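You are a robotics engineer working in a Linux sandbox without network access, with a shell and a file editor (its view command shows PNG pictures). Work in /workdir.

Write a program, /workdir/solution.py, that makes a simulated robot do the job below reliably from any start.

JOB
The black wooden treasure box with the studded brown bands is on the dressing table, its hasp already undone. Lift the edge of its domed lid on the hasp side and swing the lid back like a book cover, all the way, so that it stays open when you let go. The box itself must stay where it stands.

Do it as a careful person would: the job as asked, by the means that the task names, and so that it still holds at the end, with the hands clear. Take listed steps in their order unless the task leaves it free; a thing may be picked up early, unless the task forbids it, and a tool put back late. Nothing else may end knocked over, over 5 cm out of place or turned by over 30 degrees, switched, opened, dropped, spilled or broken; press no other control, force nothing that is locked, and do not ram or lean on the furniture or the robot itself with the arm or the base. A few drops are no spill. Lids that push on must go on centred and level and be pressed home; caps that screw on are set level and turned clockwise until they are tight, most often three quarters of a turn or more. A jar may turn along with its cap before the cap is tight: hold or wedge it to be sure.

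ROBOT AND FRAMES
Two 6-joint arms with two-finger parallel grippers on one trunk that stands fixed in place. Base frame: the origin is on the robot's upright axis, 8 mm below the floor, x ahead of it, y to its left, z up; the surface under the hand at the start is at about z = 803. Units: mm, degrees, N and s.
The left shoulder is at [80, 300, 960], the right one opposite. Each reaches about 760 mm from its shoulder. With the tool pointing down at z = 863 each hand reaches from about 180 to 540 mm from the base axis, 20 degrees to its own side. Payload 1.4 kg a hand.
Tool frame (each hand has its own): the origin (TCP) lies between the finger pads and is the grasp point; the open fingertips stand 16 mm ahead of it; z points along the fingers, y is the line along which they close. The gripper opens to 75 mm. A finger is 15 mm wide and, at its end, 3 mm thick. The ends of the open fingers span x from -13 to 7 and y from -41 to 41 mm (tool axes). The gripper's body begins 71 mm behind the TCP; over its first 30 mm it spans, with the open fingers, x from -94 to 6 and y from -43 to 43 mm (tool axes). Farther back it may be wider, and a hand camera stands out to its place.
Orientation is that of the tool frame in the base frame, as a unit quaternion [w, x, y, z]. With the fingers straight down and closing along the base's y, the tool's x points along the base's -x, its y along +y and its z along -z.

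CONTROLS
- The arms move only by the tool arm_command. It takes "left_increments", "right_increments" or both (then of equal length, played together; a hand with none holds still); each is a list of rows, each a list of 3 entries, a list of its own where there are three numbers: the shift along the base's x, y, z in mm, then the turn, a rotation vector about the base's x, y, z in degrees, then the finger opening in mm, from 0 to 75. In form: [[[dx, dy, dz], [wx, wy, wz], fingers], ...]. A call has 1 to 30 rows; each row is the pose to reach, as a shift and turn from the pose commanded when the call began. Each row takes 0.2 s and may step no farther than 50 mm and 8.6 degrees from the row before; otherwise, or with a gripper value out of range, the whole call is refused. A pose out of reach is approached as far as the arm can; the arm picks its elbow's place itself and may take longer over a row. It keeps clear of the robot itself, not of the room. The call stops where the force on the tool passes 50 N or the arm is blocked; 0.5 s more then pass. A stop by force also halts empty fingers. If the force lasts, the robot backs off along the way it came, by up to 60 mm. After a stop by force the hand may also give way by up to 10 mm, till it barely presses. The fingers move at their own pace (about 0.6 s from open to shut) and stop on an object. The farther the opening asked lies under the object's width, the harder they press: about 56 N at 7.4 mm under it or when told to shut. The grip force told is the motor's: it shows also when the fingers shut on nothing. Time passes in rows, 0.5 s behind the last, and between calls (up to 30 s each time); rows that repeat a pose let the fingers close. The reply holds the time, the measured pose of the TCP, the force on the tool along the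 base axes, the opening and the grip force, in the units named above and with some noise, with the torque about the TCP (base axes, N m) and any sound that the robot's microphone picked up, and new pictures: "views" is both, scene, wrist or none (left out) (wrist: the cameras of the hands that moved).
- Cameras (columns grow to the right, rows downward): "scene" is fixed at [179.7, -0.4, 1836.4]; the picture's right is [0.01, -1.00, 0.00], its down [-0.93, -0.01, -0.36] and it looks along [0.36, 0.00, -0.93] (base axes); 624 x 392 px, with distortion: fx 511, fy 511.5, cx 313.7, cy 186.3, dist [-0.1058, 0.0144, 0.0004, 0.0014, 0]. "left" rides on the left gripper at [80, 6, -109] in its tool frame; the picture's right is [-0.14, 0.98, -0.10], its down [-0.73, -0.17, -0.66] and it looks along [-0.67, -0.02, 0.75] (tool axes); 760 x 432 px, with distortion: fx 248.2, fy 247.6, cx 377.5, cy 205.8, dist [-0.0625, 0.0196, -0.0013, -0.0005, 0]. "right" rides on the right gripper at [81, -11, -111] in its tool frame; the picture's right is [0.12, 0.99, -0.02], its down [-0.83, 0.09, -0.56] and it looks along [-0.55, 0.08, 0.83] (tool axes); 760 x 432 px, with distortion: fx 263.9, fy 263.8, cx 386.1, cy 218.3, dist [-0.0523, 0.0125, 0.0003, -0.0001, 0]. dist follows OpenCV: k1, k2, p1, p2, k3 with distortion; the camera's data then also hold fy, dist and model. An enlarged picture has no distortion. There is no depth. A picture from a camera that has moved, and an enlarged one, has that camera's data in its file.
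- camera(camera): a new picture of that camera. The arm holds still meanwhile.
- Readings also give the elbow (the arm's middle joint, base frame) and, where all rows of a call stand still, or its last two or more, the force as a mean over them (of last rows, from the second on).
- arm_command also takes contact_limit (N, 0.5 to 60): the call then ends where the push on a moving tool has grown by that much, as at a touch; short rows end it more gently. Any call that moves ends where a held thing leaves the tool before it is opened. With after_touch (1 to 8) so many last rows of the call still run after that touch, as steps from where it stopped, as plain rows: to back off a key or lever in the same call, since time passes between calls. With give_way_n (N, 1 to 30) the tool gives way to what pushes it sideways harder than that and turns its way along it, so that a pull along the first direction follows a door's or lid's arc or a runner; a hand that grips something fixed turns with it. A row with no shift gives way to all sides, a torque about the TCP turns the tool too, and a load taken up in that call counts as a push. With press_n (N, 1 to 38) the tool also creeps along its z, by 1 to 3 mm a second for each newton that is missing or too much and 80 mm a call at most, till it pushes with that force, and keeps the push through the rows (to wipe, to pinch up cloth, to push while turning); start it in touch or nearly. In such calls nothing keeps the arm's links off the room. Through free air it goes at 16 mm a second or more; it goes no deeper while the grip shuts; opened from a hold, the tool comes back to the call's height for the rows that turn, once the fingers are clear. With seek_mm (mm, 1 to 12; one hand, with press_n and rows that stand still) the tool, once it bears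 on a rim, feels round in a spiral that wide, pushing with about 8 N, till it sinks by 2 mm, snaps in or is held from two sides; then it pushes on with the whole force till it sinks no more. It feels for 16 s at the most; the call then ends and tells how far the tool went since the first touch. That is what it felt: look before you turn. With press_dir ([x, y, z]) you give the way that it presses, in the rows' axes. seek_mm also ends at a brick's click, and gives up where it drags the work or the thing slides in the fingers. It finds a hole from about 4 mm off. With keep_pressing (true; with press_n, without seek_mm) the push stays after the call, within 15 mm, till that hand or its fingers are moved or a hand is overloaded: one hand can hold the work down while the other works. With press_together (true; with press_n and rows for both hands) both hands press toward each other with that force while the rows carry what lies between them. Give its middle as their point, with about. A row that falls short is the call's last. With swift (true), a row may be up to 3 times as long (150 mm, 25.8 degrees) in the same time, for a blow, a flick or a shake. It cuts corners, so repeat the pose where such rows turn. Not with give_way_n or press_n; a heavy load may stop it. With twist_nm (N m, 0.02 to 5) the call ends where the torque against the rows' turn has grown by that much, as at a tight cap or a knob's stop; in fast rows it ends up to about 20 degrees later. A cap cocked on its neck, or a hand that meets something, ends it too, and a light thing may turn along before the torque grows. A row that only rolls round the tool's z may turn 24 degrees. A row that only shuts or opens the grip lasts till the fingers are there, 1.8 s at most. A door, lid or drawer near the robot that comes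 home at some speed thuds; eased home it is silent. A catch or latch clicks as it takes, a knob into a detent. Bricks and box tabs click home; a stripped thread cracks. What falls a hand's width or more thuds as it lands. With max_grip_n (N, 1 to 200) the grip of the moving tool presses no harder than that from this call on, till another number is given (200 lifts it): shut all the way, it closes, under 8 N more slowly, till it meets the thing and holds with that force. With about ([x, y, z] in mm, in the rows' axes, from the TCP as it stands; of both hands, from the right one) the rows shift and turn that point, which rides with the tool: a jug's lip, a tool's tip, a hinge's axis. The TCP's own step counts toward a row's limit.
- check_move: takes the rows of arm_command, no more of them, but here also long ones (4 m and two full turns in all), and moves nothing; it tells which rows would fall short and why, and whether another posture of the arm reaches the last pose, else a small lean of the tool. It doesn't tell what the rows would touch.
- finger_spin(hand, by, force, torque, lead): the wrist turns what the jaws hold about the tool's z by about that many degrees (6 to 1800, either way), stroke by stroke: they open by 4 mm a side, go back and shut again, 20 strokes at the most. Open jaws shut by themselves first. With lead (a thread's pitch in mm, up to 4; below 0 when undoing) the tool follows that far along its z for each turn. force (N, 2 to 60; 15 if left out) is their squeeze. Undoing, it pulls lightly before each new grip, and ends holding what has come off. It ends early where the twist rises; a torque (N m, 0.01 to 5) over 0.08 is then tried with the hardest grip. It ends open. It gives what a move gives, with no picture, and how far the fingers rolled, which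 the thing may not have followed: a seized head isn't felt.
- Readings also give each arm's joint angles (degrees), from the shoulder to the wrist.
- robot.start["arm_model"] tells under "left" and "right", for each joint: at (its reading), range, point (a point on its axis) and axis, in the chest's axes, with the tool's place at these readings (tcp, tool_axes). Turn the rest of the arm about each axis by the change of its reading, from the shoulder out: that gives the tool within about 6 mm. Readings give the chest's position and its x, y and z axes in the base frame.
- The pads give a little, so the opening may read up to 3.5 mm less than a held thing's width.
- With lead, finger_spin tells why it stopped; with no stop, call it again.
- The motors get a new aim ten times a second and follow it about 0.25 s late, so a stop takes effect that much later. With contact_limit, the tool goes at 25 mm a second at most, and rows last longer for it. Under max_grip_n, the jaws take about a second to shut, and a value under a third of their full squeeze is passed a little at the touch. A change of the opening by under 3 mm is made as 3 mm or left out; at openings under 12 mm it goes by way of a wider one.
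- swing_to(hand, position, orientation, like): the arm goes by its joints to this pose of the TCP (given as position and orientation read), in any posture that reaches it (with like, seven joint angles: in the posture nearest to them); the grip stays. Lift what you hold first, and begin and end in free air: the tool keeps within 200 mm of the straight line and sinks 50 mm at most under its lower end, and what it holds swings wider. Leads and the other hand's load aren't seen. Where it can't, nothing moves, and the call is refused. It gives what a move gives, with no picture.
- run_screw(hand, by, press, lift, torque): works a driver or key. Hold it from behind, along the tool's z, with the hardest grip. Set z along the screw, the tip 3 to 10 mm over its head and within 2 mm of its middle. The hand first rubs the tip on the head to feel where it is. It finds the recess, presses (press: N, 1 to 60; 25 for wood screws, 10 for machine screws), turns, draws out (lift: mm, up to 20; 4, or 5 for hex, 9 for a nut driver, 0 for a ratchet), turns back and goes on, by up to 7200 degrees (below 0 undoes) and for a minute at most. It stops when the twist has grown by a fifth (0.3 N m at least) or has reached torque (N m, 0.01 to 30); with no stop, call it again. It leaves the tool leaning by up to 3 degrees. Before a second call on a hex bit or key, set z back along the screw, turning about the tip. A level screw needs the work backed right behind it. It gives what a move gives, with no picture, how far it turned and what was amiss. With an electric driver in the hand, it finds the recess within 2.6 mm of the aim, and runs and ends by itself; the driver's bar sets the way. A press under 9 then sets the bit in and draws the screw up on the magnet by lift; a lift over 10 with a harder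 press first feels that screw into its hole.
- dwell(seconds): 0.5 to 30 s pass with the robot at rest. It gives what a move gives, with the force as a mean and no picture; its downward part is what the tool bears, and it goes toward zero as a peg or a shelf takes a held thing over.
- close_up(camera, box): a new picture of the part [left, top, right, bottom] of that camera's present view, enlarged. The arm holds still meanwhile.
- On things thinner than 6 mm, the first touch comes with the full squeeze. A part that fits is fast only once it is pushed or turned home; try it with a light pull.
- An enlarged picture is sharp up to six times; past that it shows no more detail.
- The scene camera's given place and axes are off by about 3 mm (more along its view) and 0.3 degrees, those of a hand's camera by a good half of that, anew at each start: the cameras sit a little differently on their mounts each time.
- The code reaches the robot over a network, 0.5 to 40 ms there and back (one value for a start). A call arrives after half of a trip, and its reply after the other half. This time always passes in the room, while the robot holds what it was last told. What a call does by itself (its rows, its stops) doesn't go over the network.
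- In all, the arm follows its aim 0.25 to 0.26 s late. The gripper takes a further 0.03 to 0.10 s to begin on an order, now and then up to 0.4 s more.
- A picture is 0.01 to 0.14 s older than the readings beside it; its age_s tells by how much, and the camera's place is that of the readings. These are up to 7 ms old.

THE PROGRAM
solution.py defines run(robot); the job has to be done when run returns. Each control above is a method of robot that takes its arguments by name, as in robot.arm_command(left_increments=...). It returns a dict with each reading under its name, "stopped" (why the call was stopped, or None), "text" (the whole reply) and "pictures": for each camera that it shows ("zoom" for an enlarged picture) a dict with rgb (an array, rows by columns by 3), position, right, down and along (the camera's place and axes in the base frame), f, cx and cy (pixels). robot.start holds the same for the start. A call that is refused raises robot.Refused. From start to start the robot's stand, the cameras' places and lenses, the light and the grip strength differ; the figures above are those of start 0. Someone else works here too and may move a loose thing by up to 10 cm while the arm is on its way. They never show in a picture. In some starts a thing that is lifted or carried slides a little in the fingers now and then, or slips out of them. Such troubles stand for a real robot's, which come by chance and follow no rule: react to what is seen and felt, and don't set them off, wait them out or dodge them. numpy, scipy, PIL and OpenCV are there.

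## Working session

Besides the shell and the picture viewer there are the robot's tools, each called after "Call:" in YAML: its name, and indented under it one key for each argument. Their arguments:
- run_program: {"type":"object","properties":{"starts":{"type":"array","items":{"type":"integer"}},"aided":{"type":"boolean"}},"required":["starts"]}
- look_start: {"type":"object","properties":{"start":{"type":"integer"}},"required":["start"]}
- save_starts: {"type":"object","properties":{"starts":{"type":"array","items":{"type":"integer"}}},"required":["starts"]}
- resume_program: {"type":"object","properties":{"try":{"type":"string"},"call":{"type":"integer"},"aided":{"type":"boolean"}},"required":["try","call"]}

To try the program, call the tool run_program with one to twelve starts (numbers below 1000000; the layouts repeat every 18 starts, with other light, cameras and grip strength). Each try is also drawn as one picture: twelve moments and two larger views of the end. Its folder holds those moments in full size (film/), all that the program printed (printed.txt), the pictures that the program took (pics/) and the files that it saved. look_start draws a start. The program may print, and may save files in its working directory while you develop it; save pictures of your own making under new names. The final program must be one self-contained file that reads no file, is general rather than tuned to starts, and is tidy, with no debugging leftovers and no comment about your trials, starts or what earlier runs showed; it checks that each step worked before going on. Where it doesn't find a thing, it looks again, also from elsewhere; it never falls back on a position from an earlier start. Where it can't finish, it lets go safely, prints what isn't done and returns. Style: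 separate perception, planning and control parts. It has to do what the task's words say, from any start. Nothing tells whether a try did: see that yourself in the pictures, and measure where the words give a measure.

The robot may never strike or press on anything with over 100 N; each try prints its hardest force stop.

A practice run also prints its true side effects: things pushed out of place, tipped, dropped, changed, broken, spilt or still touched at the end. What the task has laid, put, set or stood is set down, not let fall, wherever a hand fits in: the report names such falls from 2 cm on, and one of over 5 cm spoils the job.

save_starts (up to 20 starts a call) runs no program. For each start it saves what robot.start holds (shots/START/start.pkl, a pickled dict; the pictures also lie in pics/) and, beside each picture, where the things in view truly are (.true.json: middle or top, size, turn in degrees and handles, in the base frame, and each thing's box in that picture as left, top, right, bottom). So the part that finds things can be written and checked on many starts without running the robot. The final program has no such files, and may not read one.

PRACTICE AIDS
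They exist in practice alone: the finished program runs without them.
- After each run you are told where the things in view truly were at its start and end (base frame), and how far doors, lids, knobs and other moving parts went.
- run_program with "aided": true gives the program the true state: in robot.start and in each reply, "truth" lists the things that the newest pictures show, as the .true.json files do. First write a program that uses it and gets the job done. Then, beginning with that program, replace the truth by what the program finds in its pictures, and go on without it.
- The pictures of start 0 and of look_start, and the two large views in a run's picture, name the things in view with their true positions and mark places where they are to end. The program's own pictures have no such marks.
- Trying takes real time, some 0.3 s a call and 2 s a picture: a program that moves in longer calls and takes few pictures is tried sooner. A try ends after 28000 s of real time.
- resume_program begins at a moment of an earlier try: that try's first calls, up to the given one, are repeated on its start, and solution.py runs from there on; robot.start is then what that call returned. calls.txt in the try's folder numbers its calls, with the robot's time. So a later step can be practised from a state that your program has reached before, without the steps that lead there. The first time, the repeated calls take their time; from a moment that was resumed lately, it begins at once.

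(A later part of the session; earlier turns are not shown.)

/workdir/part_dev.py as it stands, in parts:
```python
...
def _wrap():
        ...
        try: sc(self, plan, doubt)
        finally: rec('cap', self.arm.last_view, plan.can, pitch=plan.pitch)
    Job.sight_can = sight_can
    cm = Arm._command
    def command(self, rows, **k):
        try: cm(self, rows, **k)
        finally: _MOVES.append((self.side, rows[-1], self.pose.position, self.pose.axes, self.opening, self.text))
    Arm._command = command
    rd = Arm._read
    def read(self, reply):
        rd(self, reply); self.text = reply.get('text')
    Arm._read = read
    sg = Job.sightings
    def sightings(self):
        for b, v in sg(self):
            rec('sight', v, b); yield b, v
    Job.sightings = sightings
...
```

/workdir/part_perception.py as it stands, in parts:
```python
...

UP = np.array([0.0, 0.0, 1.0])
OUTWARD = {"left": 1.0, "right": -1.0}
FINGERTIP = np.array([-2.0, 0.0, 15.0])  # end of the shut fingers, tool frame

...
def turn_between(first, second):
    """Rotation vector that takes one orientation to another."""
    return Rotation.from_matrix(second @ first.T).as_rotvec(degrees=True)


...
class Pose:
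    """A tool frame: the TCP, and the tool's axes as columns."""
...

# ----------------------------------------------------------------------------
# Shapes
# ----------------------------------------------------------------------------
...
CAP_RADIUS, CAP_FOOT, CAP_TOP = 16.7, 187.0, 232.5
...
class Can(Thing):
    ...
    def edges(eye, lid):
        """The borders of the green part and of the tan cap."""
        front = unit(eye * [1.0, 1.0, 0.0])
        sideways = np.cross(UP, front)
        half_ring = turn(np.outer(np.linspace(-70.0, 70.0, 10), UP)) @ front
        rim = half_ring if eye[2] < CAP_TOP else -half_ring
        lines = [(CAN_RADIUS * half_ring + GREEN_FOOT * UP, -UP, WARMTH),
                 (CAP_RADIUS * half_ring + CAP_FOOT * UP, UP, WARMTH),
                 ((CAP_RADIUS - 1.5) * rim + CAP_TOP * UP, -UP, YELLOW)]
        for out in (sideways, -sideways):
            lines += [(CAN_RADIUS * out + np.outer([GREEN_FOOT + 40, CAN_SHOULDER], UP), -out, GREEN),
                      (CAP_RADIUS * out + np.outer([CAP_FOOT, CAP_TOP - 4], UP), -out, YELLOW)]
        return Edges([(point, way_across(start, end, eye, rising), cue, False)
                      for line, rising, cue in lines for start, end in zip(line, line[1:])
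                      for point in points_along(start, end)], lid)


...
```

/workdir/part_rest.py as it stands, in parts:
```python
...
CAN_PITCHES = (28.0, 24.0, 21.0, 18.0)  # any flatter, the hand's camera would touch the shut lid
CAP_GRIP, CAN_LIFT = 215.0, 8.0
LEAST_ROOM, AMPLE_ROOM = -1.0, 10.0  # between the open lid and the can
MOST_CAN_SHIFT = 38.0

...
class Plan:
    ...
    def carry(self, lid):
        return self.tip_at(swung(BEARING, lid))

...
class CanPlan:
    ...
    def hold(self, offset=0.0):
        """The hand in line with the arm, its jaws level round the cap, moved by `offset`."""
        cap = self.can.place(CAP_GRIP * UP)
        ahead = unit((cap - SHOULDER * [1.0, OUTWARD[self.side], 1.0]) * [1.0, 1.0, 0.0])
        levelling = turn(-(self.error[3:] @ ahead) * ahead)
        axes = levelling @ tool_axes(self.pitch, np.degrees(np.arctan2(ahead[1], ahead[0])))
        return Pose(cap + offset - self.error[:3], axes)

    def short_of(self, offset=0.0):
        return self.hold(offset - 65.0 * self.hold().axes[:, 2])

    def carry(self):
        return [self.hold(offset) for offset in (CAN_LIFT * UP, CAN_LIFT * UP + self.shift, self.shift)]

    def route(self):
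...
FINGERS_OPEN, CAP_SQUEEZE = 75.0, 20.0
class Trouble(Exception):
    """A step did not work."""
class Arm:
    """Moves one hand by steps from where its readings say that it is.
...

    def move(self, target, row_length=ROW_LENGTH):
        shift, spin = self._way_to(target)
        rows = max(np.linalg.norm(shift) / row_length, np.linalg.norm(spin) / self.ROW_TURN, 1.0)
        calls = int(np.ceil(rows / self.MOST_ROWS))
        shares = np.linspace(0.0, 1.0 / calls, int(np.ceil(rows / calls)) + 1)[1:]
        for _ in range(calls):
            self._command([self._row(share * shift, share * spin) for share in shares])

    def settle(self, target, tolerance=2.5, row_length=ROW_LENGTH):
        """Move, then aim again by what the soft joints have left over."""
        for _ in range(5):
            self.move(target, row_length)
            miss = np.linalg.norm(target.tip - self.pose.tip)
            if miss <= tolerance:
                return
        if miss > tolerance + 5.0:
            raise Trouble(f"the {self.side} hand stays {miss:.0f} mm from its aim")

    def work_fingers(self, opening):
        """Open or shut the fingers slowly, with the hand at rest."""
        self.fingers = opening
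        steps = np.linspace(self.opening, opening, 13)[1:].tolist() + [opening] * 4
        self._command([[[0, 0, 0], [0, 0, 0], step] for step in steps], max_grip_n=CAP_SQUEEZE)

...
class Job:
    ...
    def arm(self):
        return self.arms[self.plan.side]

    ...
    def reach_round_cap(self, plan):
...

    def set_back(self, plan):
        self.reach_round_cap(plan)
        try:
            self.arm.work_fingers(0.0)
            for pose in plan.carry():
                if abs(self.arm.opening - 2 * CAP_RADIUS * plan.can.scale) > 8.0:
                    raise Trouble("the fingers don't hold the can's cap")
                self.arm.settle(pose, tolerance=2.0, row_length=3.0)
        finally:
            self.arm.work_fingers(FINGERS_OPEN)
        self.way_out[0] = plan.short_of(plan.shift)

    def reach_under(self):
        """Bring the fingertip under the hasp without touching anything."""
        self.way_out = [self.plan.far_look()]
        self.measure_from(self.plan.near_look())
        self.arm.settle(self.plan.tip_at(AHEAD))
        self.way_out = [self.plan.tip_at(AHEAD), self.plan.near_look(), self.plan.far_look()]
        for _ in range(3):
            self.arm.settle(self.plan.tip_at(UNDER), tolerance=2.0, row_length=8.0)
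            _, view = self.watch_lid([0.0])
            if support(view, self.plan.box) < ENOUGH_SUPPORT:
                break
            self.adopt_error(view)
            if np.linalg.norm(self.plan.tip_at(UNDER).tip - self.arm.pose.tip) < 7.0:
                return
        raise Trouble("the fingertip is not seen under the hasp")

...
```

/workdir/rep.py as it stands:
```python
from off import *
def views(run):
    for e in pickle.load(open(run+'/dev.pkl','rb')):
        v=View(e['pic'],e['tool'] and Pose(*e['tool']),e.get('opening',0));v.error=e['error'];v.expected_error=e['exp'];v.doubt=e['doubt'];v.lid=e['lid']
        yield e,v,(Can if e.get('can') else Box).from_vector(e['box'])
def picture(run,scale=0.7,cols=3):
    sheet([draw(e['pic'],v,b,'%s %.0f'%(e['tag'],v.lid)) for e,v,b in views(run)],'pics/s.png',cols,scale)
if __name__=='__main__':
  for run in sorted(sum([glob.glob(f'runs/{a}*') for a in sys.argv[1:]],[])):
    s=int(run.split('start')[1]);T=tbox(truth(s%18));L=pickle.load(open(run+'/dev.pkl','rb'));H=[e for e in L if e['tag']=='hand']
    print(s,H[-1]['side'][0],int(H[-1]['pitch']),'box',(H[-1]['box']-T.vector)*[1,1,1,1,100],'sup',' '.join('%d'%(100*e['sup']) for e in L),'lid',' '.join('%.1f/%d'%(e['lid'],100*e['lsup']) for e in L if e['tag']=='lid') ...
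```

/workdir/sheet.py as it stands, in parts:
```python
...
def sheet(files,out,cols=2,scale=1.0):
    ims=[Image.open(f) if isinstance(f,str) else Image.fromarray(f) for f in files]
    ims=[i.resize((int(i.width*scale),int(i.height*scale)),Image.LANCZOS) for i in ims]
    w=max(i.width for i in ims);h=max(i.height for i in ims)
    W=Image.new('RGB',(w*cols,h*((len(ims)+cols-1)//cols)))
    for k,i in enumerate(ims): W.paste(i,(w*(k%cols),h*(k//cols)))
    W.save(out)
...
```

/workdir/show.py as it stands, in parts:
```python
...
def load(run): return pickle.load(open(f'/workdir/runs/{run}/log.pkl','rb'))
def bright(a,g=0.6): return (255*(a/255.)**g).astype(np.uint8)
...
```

View /workdir/pics/s.png

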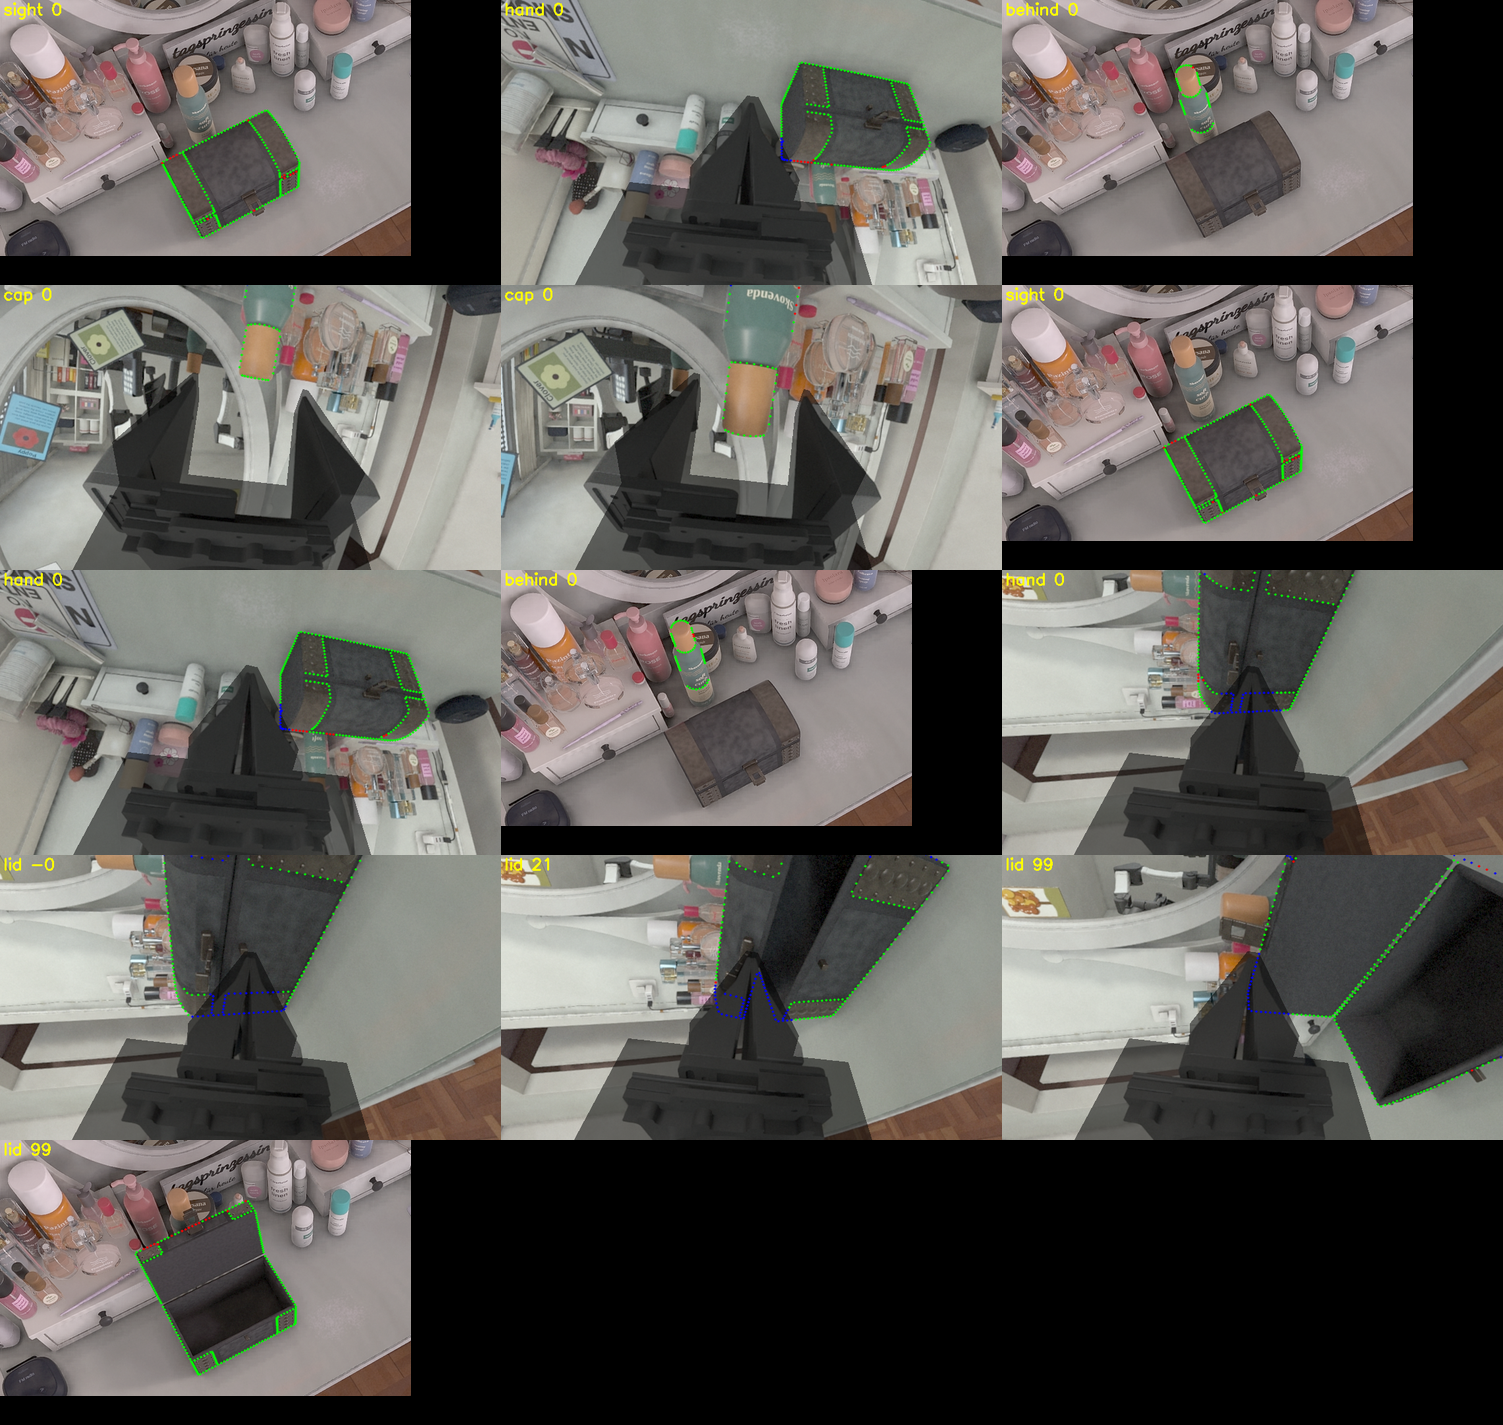

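```bash
cd /workdir && python3 - <<'E'
s=open('part_rest.py').read()
s=s.replace('''        return [self.hold(offset) for offset in (CAN_LIFT * UP, CAN_LIFT * UP + self.shift, self.shift)]
''','''        """In short steps, so that the soft arm keeps the can close above the table."""
        shares = np.linspace(0.0, 1.0, int(np.linalg.norm(self.shift) / CAN_STEP) + 2)[1:]
        return [self.hold(CAN_LIFT * UP + share * self.shift) for share in shares] + [self.hold(self.shift)]
''')
s=s.replace('CAP_GRIP, CAN_LIFT = 215.0, 8.0','CAP_GRIP, CAN_LIFT, CAN_STEP = 215.0, 7.0, 4.0')
s=s.replace('self.arm.settle(pose, tolerance=2.0, row_length=3.0)','self.arm.settle(pose, row_length=3.0)')
open('part_rest.py','w').write(s)
s=open('part_dev.py').read()
s=s.replace('''    rd = Arm._read
''','''    wf = Arm.work_fingers
    def work(self, opening):
        if opening: self.robot.camera(camera=self.side)
        wf(self, opening); self.robot.camera(camera=self.side)
    Arm.work_fingers = work
    rd = Arm._read
''')
open('part_dev.py','w').write(s)
E
cat part_perception.py part_rest.py part_dev.py > solution.py; cat > mv2.py <<'E'
from rep import *
for run in sorted(sum([glob.glob(f'runs/{a}*') for a in sys.argv[1:]],[])):
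    M=pickle.load(open(run+'/moves.pkl','rb'));L=pickle.load(open(run+'/dev.pkl','rb'))
    C=[e for e in L if e['tag']=='cap']
    if not C: continue
    print(run,'room',[round(float(e['room']),1) for e in L if e['tag']=='behind'],'pitch',C[0]['pitch'],*['%s %.2f'%(e['error'],e['sup']) for e in C])
    g=[i for i,m in enumerate(M) if m[1][0]==[0,0,0]]
    for a,b in zip(g[::2],g[1::2]):
        p0=M[a-1][2];P=np.array([m[2]-p0 for m in M[a:b+1]])
        print('   x',*P[:,0].round().astype(int),'\n   z',*P[:,2].round().astype(int),' open',M[a][4],M[b-1][4])
E
```

```text
(no output)
```

Call:
run_program:
  starts: [112,128,131,140]

```text
start 112: the program ran to its end; ended at 122 s after 114 calls; force stops 0; side effects: none; picture: runs/012_start112/film.png
truly, at the start (base frame, mm): treasure box lid middle [567.0, 66.0, 896.0], turned to -0.0 degrees (shut 0.0, open 100.0); speaker power button middle [562.0, 453.0, 824.0], slid to -0.0 (shut 0.0, open 2.0); charging cable plug middle [497.0, -508.0, 786.0], turned 112.0 degrees; portable radio speaker middle [589.0, 443.0, 802.0], turned -80.0 degrees; treasure box hasp middle [480.0, 56.0, 890.0], turned to 100.0 degrees (shut 0.0, open 100.0); no smoking sign middle [571.0, -463.0, 783.0], turned -89.0 degrees; mascara cap middle [643.0, -384.0, 792.0], turned -63.0 degrees; white charging cable middle [538.0, -523.0, 786.0]; lilac liner brush middle [676.0, 268.0, 886.0], turned -168.0 degrees; no entry sign middle [596.0, -496.0, 784.0], turned -91.0 degrees; silver mascara middle [667.0, -370.0, 792.0], turned -63.0 degrees; treasure box middle [562.0, 66.0, 827.0], turned -84.0 degrees; square perfume bottle middle [690.0, 348.0, 922.0], turned -78.0 degrees; square perfume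 bottle cap middle [690.0, 348.0, 968.0], turned -78.0 degrees; charging cable plug middle [561.0, -549.0, 788.0], turned -96.0 degrees; pink body mist middle [694.0, 397.0, 934.0], turned -56.0 degrees
truly, at the end (base frame, mm): treasure box lid middle [660.0, 77.0, 930.0], turned to 100.0 degrees (shut 0.0, open 100.0); speaker play button middle [567.0, 425.0, 824.0], slid to -0.0 (shut 0.0, open 2.0); speaker power button middle [562.0, 453.0, 824.0], slid to -0.0 (shut 0.0, open 2.0); charging cable plug middle [497.0, -508.0, 786.0], turned 112.0 degrees; portable radio speaker middle [589.0, 443.0, 802.0], turned -80.0 degrees; no smoking sign middle [571.0, -463.0, 783.0], turned -89.0 degrees; white charging cable middle [538.0, -523.0, 786.0]; mascara cap middle [643.0, -384.0, 792.0], turned -63.0 degrees; square perfume bottle cap middle [690.0, 348.0, 968.0], turned -78.0 degrees; lilac liner brush middle [676.0, 268.0, 886.0], turned -168.0 degrees; square perfume bottle middle [690.0, 348.0, 922.0], turned -78.0 degrees; pink body mist cap middle [694.0, 397.0, 993.0], turned -56.0 degrees; charging cable plug middle [561.0, -549.0, 788.0], turned -96.0 degrees; no entry sign middle [596.0, -496.0, 784.0], turned -91.0 degrees; pink body mist middle [694.0, 397.0, 934.0], turned -56.0 degrees; treasure box middle [562.0, 66.0, 827.0], turned -84.0 degrees
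truly, parts that move: treasure box lid turns from 0 (shut) to 100 (open) degrees: -0 at the start, -0 to 100 on the way, 100 at the end; speaker power button slides from 0 (shut) to 2 (open) mm: -0 at the start, -0 to -0 on the way, -0 at the end; treasure box hasp turns from 0 (shut) to 100 (open) degrees: 100 at the start, 100 to 100 on the way, 100 at the end; curler handle turns from 0 (shut) to 15 (open) degrees: -0 at the start, -0 to -0 on the way, -0 at the end; wide table drawer slides from 0 (shut) to 288 (open) mm: -0 at the start, -0 to -0 on the way, -0 at the end; speaker play button slides from 0 (shut) to 2 (open) mm: -0 at the start, -0 to -0 on the way, -0 at the end; lotion pump slides from 0 (shut) to 9 (open) mm: -0 at the start, -0 to -0 on the way, -0 at the end; peach perfume bottle spray button slides from 0 (shut) to 4 (open) mm: -0 at the start, -0 to -0 on the way, -0 at the end
can [693.  122.8 779.3] room -16.5
can [720.4 136.5 779.6] room 12.5
The lid is open all the way and the hands are clear.

start 128: the program ran to its end; ended at 123 s after 106 calls; force stops 0; side effects: none; picture: runs/012_start128/film.png
truly, at the start (base frame, mm): treasure box lid middle [534.0, 47.0, 929.0], turned to -0.0 degrees (shut 0.0, open 100.0); mascara cap middle [517.0, -463.0, 824.0], turned -86.0 degrees; no smoking sign middle [447.0, -493.0, 812.0], turned -98.0 degrees; silver mascara middle [547.0, -459.0, 823.0], turned -86.0 degrees; charging cable plug middle [364.0, -526.0, 816.0], turned 102.0 degrees; dry shampoo can middle [616.0, -204.0, 857.0], turned -159.0 degrees; dry shampoo can cap middle [616.0, -204.0, 915.0], turned -159.0 degrees; speaker power button middle [596.0, 442.0, 854.0], slid to -0.0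 (shut 0.0, open 2.0); no entry sign middle [467.0, -530.0, 813.0], turned -100.0 degrees; treasure box hasp middle [444.0, 52.0, 922.0], turned to 100.0 degrees (shut 0.0, open 100.0); white charging cable middle [403.0, -548.0, 815.0]; portable radio speaker middle [622.0, 428.0, 832.0], turned -89.0 degrees; curler handle middle [638.0, -423.0, 923.0], turned to -0.0 degrees (shut 0.0, open 15.0); charging cable plug middle [422.0, -578.0, 817.0], turned -106.0 degrees; eyelash curler middle [646.0, -436.0, 935.0], turned -141.0 degrees; treasure box middle [529.0, 48.0, 858.0], turned -93.0 degrees
truly, at the end (base frame, mm): treasure box lid middle [635.0, 41.0, 964.0], turned to 100.0 degrees (shut 0.0, open 100.0); charging cable plug middle [364.0, -526.0, 816.0], turned 102.0 degrees; no smoking sign middle [447.0, -493.0, 812.0], turned -98.0 degrees; mascara cap middle [517.0, -463.0, 824.0], turned -86.0 degrees; white charging cable middle [403.0, -548.0, 815.0]; no entry sign middle [467.0, -530.0, 813.0], turned -100.0 degrees; silver mascara middle [547.0, -459.0, 823.0], turned -86.0 degrees; charging cable plug middle [422.0, -578.0, 817.0], turned -106.0 degrees; dry shampoo can cap middle [616.0, -204.0, 915.0], turned -159.0 degrees; speaker play button middle [597.0, 413.0, 854.0], slid to -0.0 (shut 0.0, open 2.0); speaker power button middle [596.0, 442.0, 854.0], slid to -0.0 (shut 0.0, open 2.0); curler handle middle [638.0, -423.0, 923.0], turned to -0.0 degrees (shut 0.0, open 15.0); dry shampoo can middle [616.0, -204.0, 857.0], turned -159.0 degrees; eyelash curler middle [646.0, -436.0, 935.0], turned -141.0 degrees; portable radio speaker middle [622.0, 428.0, 832.0], turned -89.0 degrees; setting spray middle [682.0, -351.0, 972.0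], turned -136.0 degrees
truly, parts that move: treasure box lid turns from 0 (shut) to 100 (open) degrees: -0 at the start, -0 to 100 on the way, 100 at the end; speaker power button slides from 0 (shut) to 2 (open) mm: -0 at the start, -0 to -0 on the way, -0 at the end; treasure box hasp turns from 0 (shut) to 100 (open) degrees: 100 at the start, 100 to 100 on the way, 100 at the end; curler handle turns from 0 (shut) to 15 (open) degrees: -0 at the start, -0 to -0 on the way, -0 at the end; speaker play button slides from 0 (shut) to 2 (open) mm: -0 at the start, -0 to -0 on the way, -0 at the end; lotion pump slides from 0 (shut) to 10 (open) mm: -0 at the start, -0 to -0 on the way, -0 at the end; peach perfume bottle spray button slides from 0 (shut) to 4 (open) mm: -0 at the start, -0 to -0 on the way, -0 at the end; wide table drawer slides from 0 (shut) to 298 (open) mm: -0 at the start, -0 to -0 on the way, -0 at the end
can [660.3  42.1 806.1] room -24.1
can [691.   39.1 806.2] room 6.5
The lid is open all the way and the hands are clear.

start 131: the program ran to its end; ended at 123 s after 110 calls; force stops 0; side effects: none; picture: runs/012_start131/film.png
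truly, at the start (base frame, mm): treasure box lid middle [588.0, -54.0, 806.0], turned to -0.0 degrees (shut 0.0, open 100.0); treasure box hasp middle [514.0, -58.0, 800.0], turned to 100.0 degrees (shut 0.0, open 100.0); treasure box middle [584.0, -54.0, 747.0], turned -87.0 degrees; green mousse can cap middle [705.0, -24.0, 905.0], turned -118.0 degrees
truly, at the end (base frame, mm): treasure box lid middle [668.0, -50.0, 835.0], turned to 100.0 degrees (shut 0.0, open 100.0); speaker power button middle [604.0, 294.0, 746.0], slid to -0.0 (shut 0.0, open 1.0); speaker play button middle [608.0, 268.0, 746.0], slid to -0.0 (shut 0.0, open 1.0); portable radio speaker middle [628.0, 284.0, 727.0], turned -83.0 degrees; charging cable plug middle [494.0, -566.0, 713.0], turned 108.0 degrees; pink body mist cap middle [720.0, 236.0, 899.0], turned -60.0 degrees
truly, parts that move: treasure box lid turns from 0 (shut) to 100 (open) degrees: -0 at the start, -0 to 100 on the way, 100 at the end; treasure box hasp turns from 0 (shut) to 100 (open) degrees: 100 at the start, 100 to 100 on the way, 100 at the end; speaker power button slides from 0 (shut) to 1 (open) mm: -0 at the start, -0 to -0 on the way, -0 at the end; speaker play button slides from 0 (shut) to 1 (open) mm: -0 at the start, -0 to -0 on the way, -0 at the end; wide table drawer slides from 0 (shut) to 260 (open) mm: 0 at the start, 0 to 0 on the way, 0 at the end; deodorant spray button slides from 0 (shut) to 3 (open) mm: -0 at the start, -0 to -0 on the way, -0 at the end; lotion pump slides from 0 (shut) to 8 (open) mm: -0 at the start, -0 to -0 on the way, -0 at the end; peach perfume bottle spray button slides from 0 (shut) to 4 (open) mm: -0 at the start, -0 to -0 on the way, -0 at the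 end
can [702.4 -26.4 701.8] room -5.8
Attempt 1: the right hand stays 8 mm from its aim.
can [732.3 -24.7 701. ] room 23.4
The lid is open all the way and the hands are clear.

start 140: the program ran to its end; ended at 124 s after 109 calls; force stops 0; side effects: none; picture: runs/012_start140/film.png
truly, at the start (base frame, mm): treasure box lid middle [573.0, 52.0, 817.0], turned to -0.0 degrees (shut 0.0, open 100.0); treasure box hasp middle [494.0, 44.0, 811.0], turned to 100.0 degrees (shut 0.0, open 100.0); treasure box middle [568.0, 52.0, 755.0], turned -84.0 degrees; green mousse can cap middle [691.0, 79.0, 917.0], turned -74.0 degrees; round perfume bottle cap middle [718.0, 220.0, 919.0], turned -88.0 degrees; lilac liner brush middle [677.0, 239.0, 811.0], turned -168.0 degrees; square perfume bottle cap middle [690.0, 312.0, 887.0], turned -79.0 degrees
truly, at the end (base frame, mm): treasure box lid middle [656.0, 60.0, 847.0], turned to 100.0 degrees (shut 0.0, open 100.0); charging cable plug middle [500.0, -481.0, 718.0], turned 111.0 degrees; speaker play button middle [577.0, 386.0, 753.0], slid to -0.0 (shut 0.0, open 1.0); speaker power button middle [573.0, 412.0, 753.0], slid to -0.0 (shut 0.0, open 1.0); white charging cable middle [538.0, -495.0, 717.0]; no smoking sign middle [570.0, -440.0, 715.0], turned -89.0 degrees; pink body mist cap middle [695.0, 358.0, 911.0], turned -57.0 degrees; portable radio speaker middle [598.0, 403.0, 732.0], turned -80.0 degrees; square perfume bottle cap middle [690.0, 312.0, 887.0], turned -79.0 degrees; square perfume bottle middle [690.0, 312.0, 844.0], turned -79.0 degrees; pink body mist middle [695.0, 358.0, 856.0], turned -57.0 degrees; charging cable plug middle [559.0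, -520.0, 719.0], turned -97.0 degrees; no entry sign middle [593.0, -471.0, 716.0], turned -91.0 degrees; lilac liner brush middle [677.0, 239.0, 811.0], turned -168.0 degrees; travel atomiser cap middle [717.0, 328.0, 888.0], turned -82.0 degrees; round perfume bottle cap middle [718.0, 220.0, 919.0], turned -88.0 degrees
truly, parts that move: treasure box lid turns from 0 (shut) to 100 (open) degrees: -0 at the start, -0 to 100 on the way, 100 at the end; treasure box hasp turns from 0 (shut) to 100 (open) degrees: 100 at the start, 100 to 100 on the way, 100 at the end; speaker play button slides from 0 (shut) to 1 (open) mm: -0 at the start, -0 to -0 on the way, -0 at the end; speaker power button slides from 0 (shut) to 1 (open) mm: -0 at the start, -0 to -0 on the way, -0 at the end; drop-shaped perfume bottle spray button slides from 0 (shut) to 4 (open) mm: -0 at the start, -0 to -0 on the way, -0 at the end; peach perfume bottle spray button slides from 0 (shut) to 4 (open) mm: -0 at the start, -0 to -0 on the way, -0 at the end; lotion pump slides from 0 (shut) to 9 (open) mm: -0 at the start, -0 to -0 on the way, -0 at the end; wide table drawer slides from 0 (shut) to 268 (open) mm: -0 at the start, -0 to -0 on the way, -0 at the end
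can [685.2  70.2 713.2] room -10.8
can [709.3  68.9 713.1] room 14.4
The lid is open all the way and the hands are clear.
```

```bash
cd /workdir && python3 rep.py 012; python3 mv2.py 012
```

```text
112 l 14 box [ 3.9  2.8 -6.  -0.1  0.9] sup 96 90 94 100 97 100 96 90 100 97 90 100 92 96 lid 0.1/82 20.9/100 99.9/88 99.6/96 d [6 5 1] [0 2 5] [-3 -2  8] [-3 -2  8] [5 5 1] [-6  4  3] [-6  2  3] [-6  1  3] [-6  0  6]
128 l 14 box [ 2.2 -1.9 -4.9  0.   1.2] sup 95 94 98 90 98 96 95 98 96 98 99 93 94 lid 0.0/96 20.6/97 102.7/89 99.6/86 d [0 2 1] [ 2 -3 -1] [-3 -3 -1] [0 1 1] [-6  2 -1] [-6  0  0] [-9  0 -1] [-7 -2  0]
131 r 14 box [  2.4   0.4 -11.7  -0.3   0.5] sup 94 99 96 89 94 95 94 98 89 92 99 98 90 98 lid -1.1/97 0.1/98 20.8/94 99.7/89 99.6/97 d [-5 -2  0] [-5 -3  3] [-7 -2  4] [-5 -1  0] [-9 -5  3] [-9 -3  3] [-9 -2  1] [-10  -2   2]
140 l 14 box [-8.5 -4.4  2.2 -0.5 -0.1] sup 94 89 98 94 100 93 90 91 92 84 91 93 93 lid 0.1/68 20.2/71 98.5/88 99.7/87 d [-3 -1  0] [  0 -10  -4] [-2 -8 -2] [-3 -2  0] [-2 -4 -2] [-2 -5 -4] [-4 -6 -4] [ -4 -12  -5]
runs/012_start112 room [-16.5, 12.5] pitch 28.0 [ 0.1  2.2  5.  -1.  -3.5 -1.6] 1.00 [-2.5 -2.2  7.5 -1.7 -4.4 -1.5] 0.98 [-2.7 -2.3  8.2 -2.1 -5.  -1.5] 1.00
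   x 0 2 1 1 2 3 4 5 11 14 18 21 23 25 26 30 26 25 24 25 25 
   z -1 -1 0 1 1 1 7 7 6 6 6 6 6 6 7 2 2 2 3 3 2  open 34.0 34.0
runs/012_start128 room [-24.1, 6.5] pitch 24.0 [ 2.2 -3.  -1.   0.2  0.4  0.2] 0.90 [-2.6 -3.  -1.  -0.2 -0.4  0.2] 0.98
   x 0 6 7 8 9 8 12 12 14 16 20 24 27 32 36 38 43 38 43 
   z -2 -1 -1 0 0 2 10 10 9 7 7 7 7 6 8 8 0 0 12  open 34.6 34.6
runs/012_start131 room [-5.8, 23.4] pitch 28.0 [-4.7 -2.8  3.4  2.6 -1.2 -1.1] 0.90 [-7.3 -1.7  4.3  2.4 -2.6 -1.2] 0.94
   x 0 2 4 8 7 5 4 9 14 17 17 18 19 20 20 20 
   z -2 1 3 2 1 2 10 6 7 8 8 8 7 6 7 4  open 30.4 30.4
runs/012_start140 room [-10.8, 14.4] pitch 28.0 [ -0.2 -10.1  -3.8  -1.2   1.    0.1] 0.95 [-2.5 -8.5 -2.3 -1.4  0.4  0.1] 1.00
   x 0 4 6 6 6 5 4 8 13 16 19 22 24 26 26 26 24 16 
   z 0 1 1 1 1 1 2 5 4 3 4 4 2 1 1 0 1 -12  open 31.6 31.6
```

```bash
cd /workdir && python3 - <<'E'
from rep import *
from PIL import Image
ims=[]
for run in sorted(glob.glob('runs/012_*')):
    M=pickle.load(open(run+'/moves.pkl','rb'));L=pickle.load(open(run+'/dev.pkl','rb'));n=len([e for e in L if e['tag']=='cap'])
    fs=[f for f in sorted(glob.glob(run+'/pics/*.png')) if ('left' in f or 'right' in f) and '000_' not in f]
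    for f in fs[n:n+4]:
        a=np.array(Image.open(f).convert('RGB'));ims.append(np.ascontiguousarray(bright(a)[:300,200:560]))
    g=[i for i,m in enumerate(M) if m[1][0]==[0,0,0]];a,b=g[:2];p0,R0=M[a-1][2:4];foot=R0.T@[0,0,-210]
    print(run)
    for i in (a,b-1,b): print('   turn',turn_between(R0,M[i][3]),'tcp',M[i][2]-p0,'foot',M[i][2]+M[i][3]@foot-p0+[0,0,210])
sheet(ims,'pics/s.png',4,1)
E
```

```text
runs/012_start112
   turn [-0.1  0.2 -0.1] tcp [-0.1 -0.1 -1. ] foot [-0.9 -0.4 -1. ]
   turn [ 0.2  0.1 -0.1] tcp [24.8  1.3  3. ] foot [24.6  2.1  3. ]
   turn [ 0.2  0.3 -0. ] tcp [25.   2.9  2.5] foot [23.8  3.7  2.5]
runs/012_start128
   turn [ 0.2  0.1 -0. ] tcp [ 0.4  0.7 -1.7] foot [ 0.2  1.3 -1.7]
   turn [ 0.1  0.7 -0. ] tcp [37.7 -1.1 -0.2] foot [35.3 -0.6 -0.2]
   turn [-1.  -2.3  0.1] tcp [42.8 -2.5 11.7] foot [51.3 -6.1 11.9]
runs/012_start131
   turn [-0.2  0.2  0. ] tcp [-0.3  0.6 -2. ] foot [-1.1 -0.2 -2. ]
   turn [ 1.4 -1.1  0.2] tcp [20.   1.8  6.8] foot [23.9  6.8  6.9]
   turn [ 1.1 -0.6  0. ] tcp [20.2  0.2  3.5] foot [22.2  4.1  3.5]
runs/012_start140
   turn [ 0.2  0.1 -0.5] tcp [ 0.3 -0.4  0.4] foot [0.  0.2 0.4]
   turn [-0.3 -0.6 -0.1] tcp [24.5 -1.1  0.8] foot [26.8 -2.3  0.8]
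   turn [0.7 2.4 0. ] tcp [ 16.    2.4 -12.3] foot [  7.1   5.  -12.1]
```

View /workdir/pics/s.png

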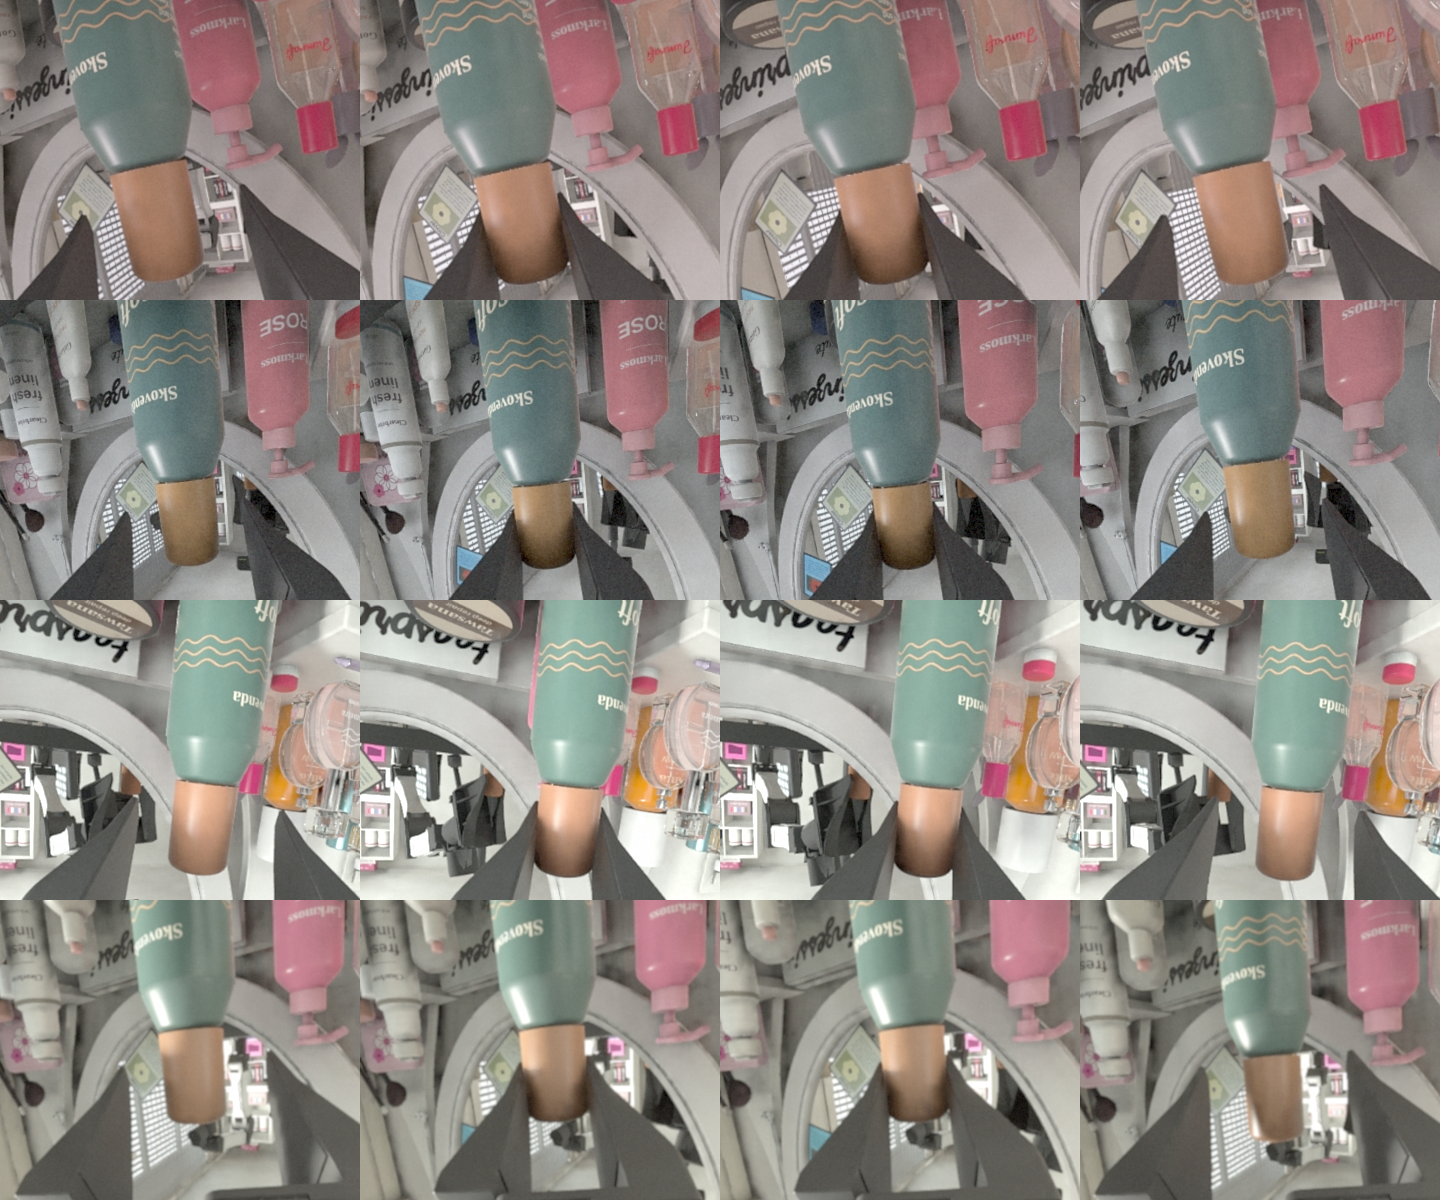

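```bash
cd /workdir && python3 - <<'E'
s=open('part_rest.py').read()
a=s.index('    def carry(self):');b=s.index('# ----------------------------------------------------------------------------\n# Control')
s=s[:a]+'''    def carry(self, grip):
        """From the pose of the grip on, in short steps that keep the can close above the table."""
        shares = np.linspace(0.0, 1.0, int(np.linalg.norm(self.shift) / CAN_STEP) + 2)[1:]
        offsets = [CAN_LIFT * UP + share * self.shift for share in shares] + [self.shift]
        return [Pose(grip.position + offset, grip.axes) for offset in offsets]

    def route(self):
        return [self.short_of(), self.hold()] + self.carry(self.hold())


'''+s[b:]
a=s.index('    def set_back(self');b=s.index('    def reach_under')
s=s[:a]+'''    def set_back(self, plan):
        self.reach_round_cap(plan)
        way = plan.carry(self.arm.pose)
        try:
            self.arm.work_fingers(0.0)
            for pose in way:
                if abs(self.arm.opening - 2 * CAP_RADIUS * plan.can.scale) > 8.0:
                    raise Trouble("the fingers don't hold the can's cap")
                self.arm.settle(pose, row_length=3.0, slack=10.0)
        finally:
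            self.arm.work_fingers(FINGERS_OPEN)
            self.way_out[0] = plan.short_of((self.arm.pose.position - plan.hold().position) * LEVEL)

'''+s[b:]
s=s.replace('''row_length=ROW_LENGTH):
        """Move, then aim again by what the soft joints have left over."""''','''row_length=ROW_LENGTH, slack=5.0):
        """Move, then aim again by what the soft joints have left over."""''').replace('if miss > tolerance + 5.0:','if miss > tolerance + slack:')
s=s.replace('LEAST_ROOM, AMPLE_ROOM = -1.0, 10.0  # between the open lid and the can','LEAST_ROOM, AMPLE_ROOM = -3.0, 8.0  # between the open lid and the can; a graze does no harm')
s=s.replace('MOST_CAN_SHIFT = 38.0','MOST_CAN_SHIFT = 31.0')
s=s.replace('* [1.0, 1.0, 0.0]','* LEVEL')
open('part_rest.py','w').write(s)
s=open('part_perception.py').read()
s=s.replace('* [1.0, 1.0, 0.0]','* LEVEL').replace('UP = np.array([0.0, 0.0, 1.0])\n','UP = np.array([0.0, 0.0, 1.0])\nLEVEL = 1.0 - UP\n')
open('part_perception.py','w').write(s)
E
cat part_perception.py part_rest.py part_dev.py > solution.py; python3 -c "import solution"
```

```text
(no output)
```

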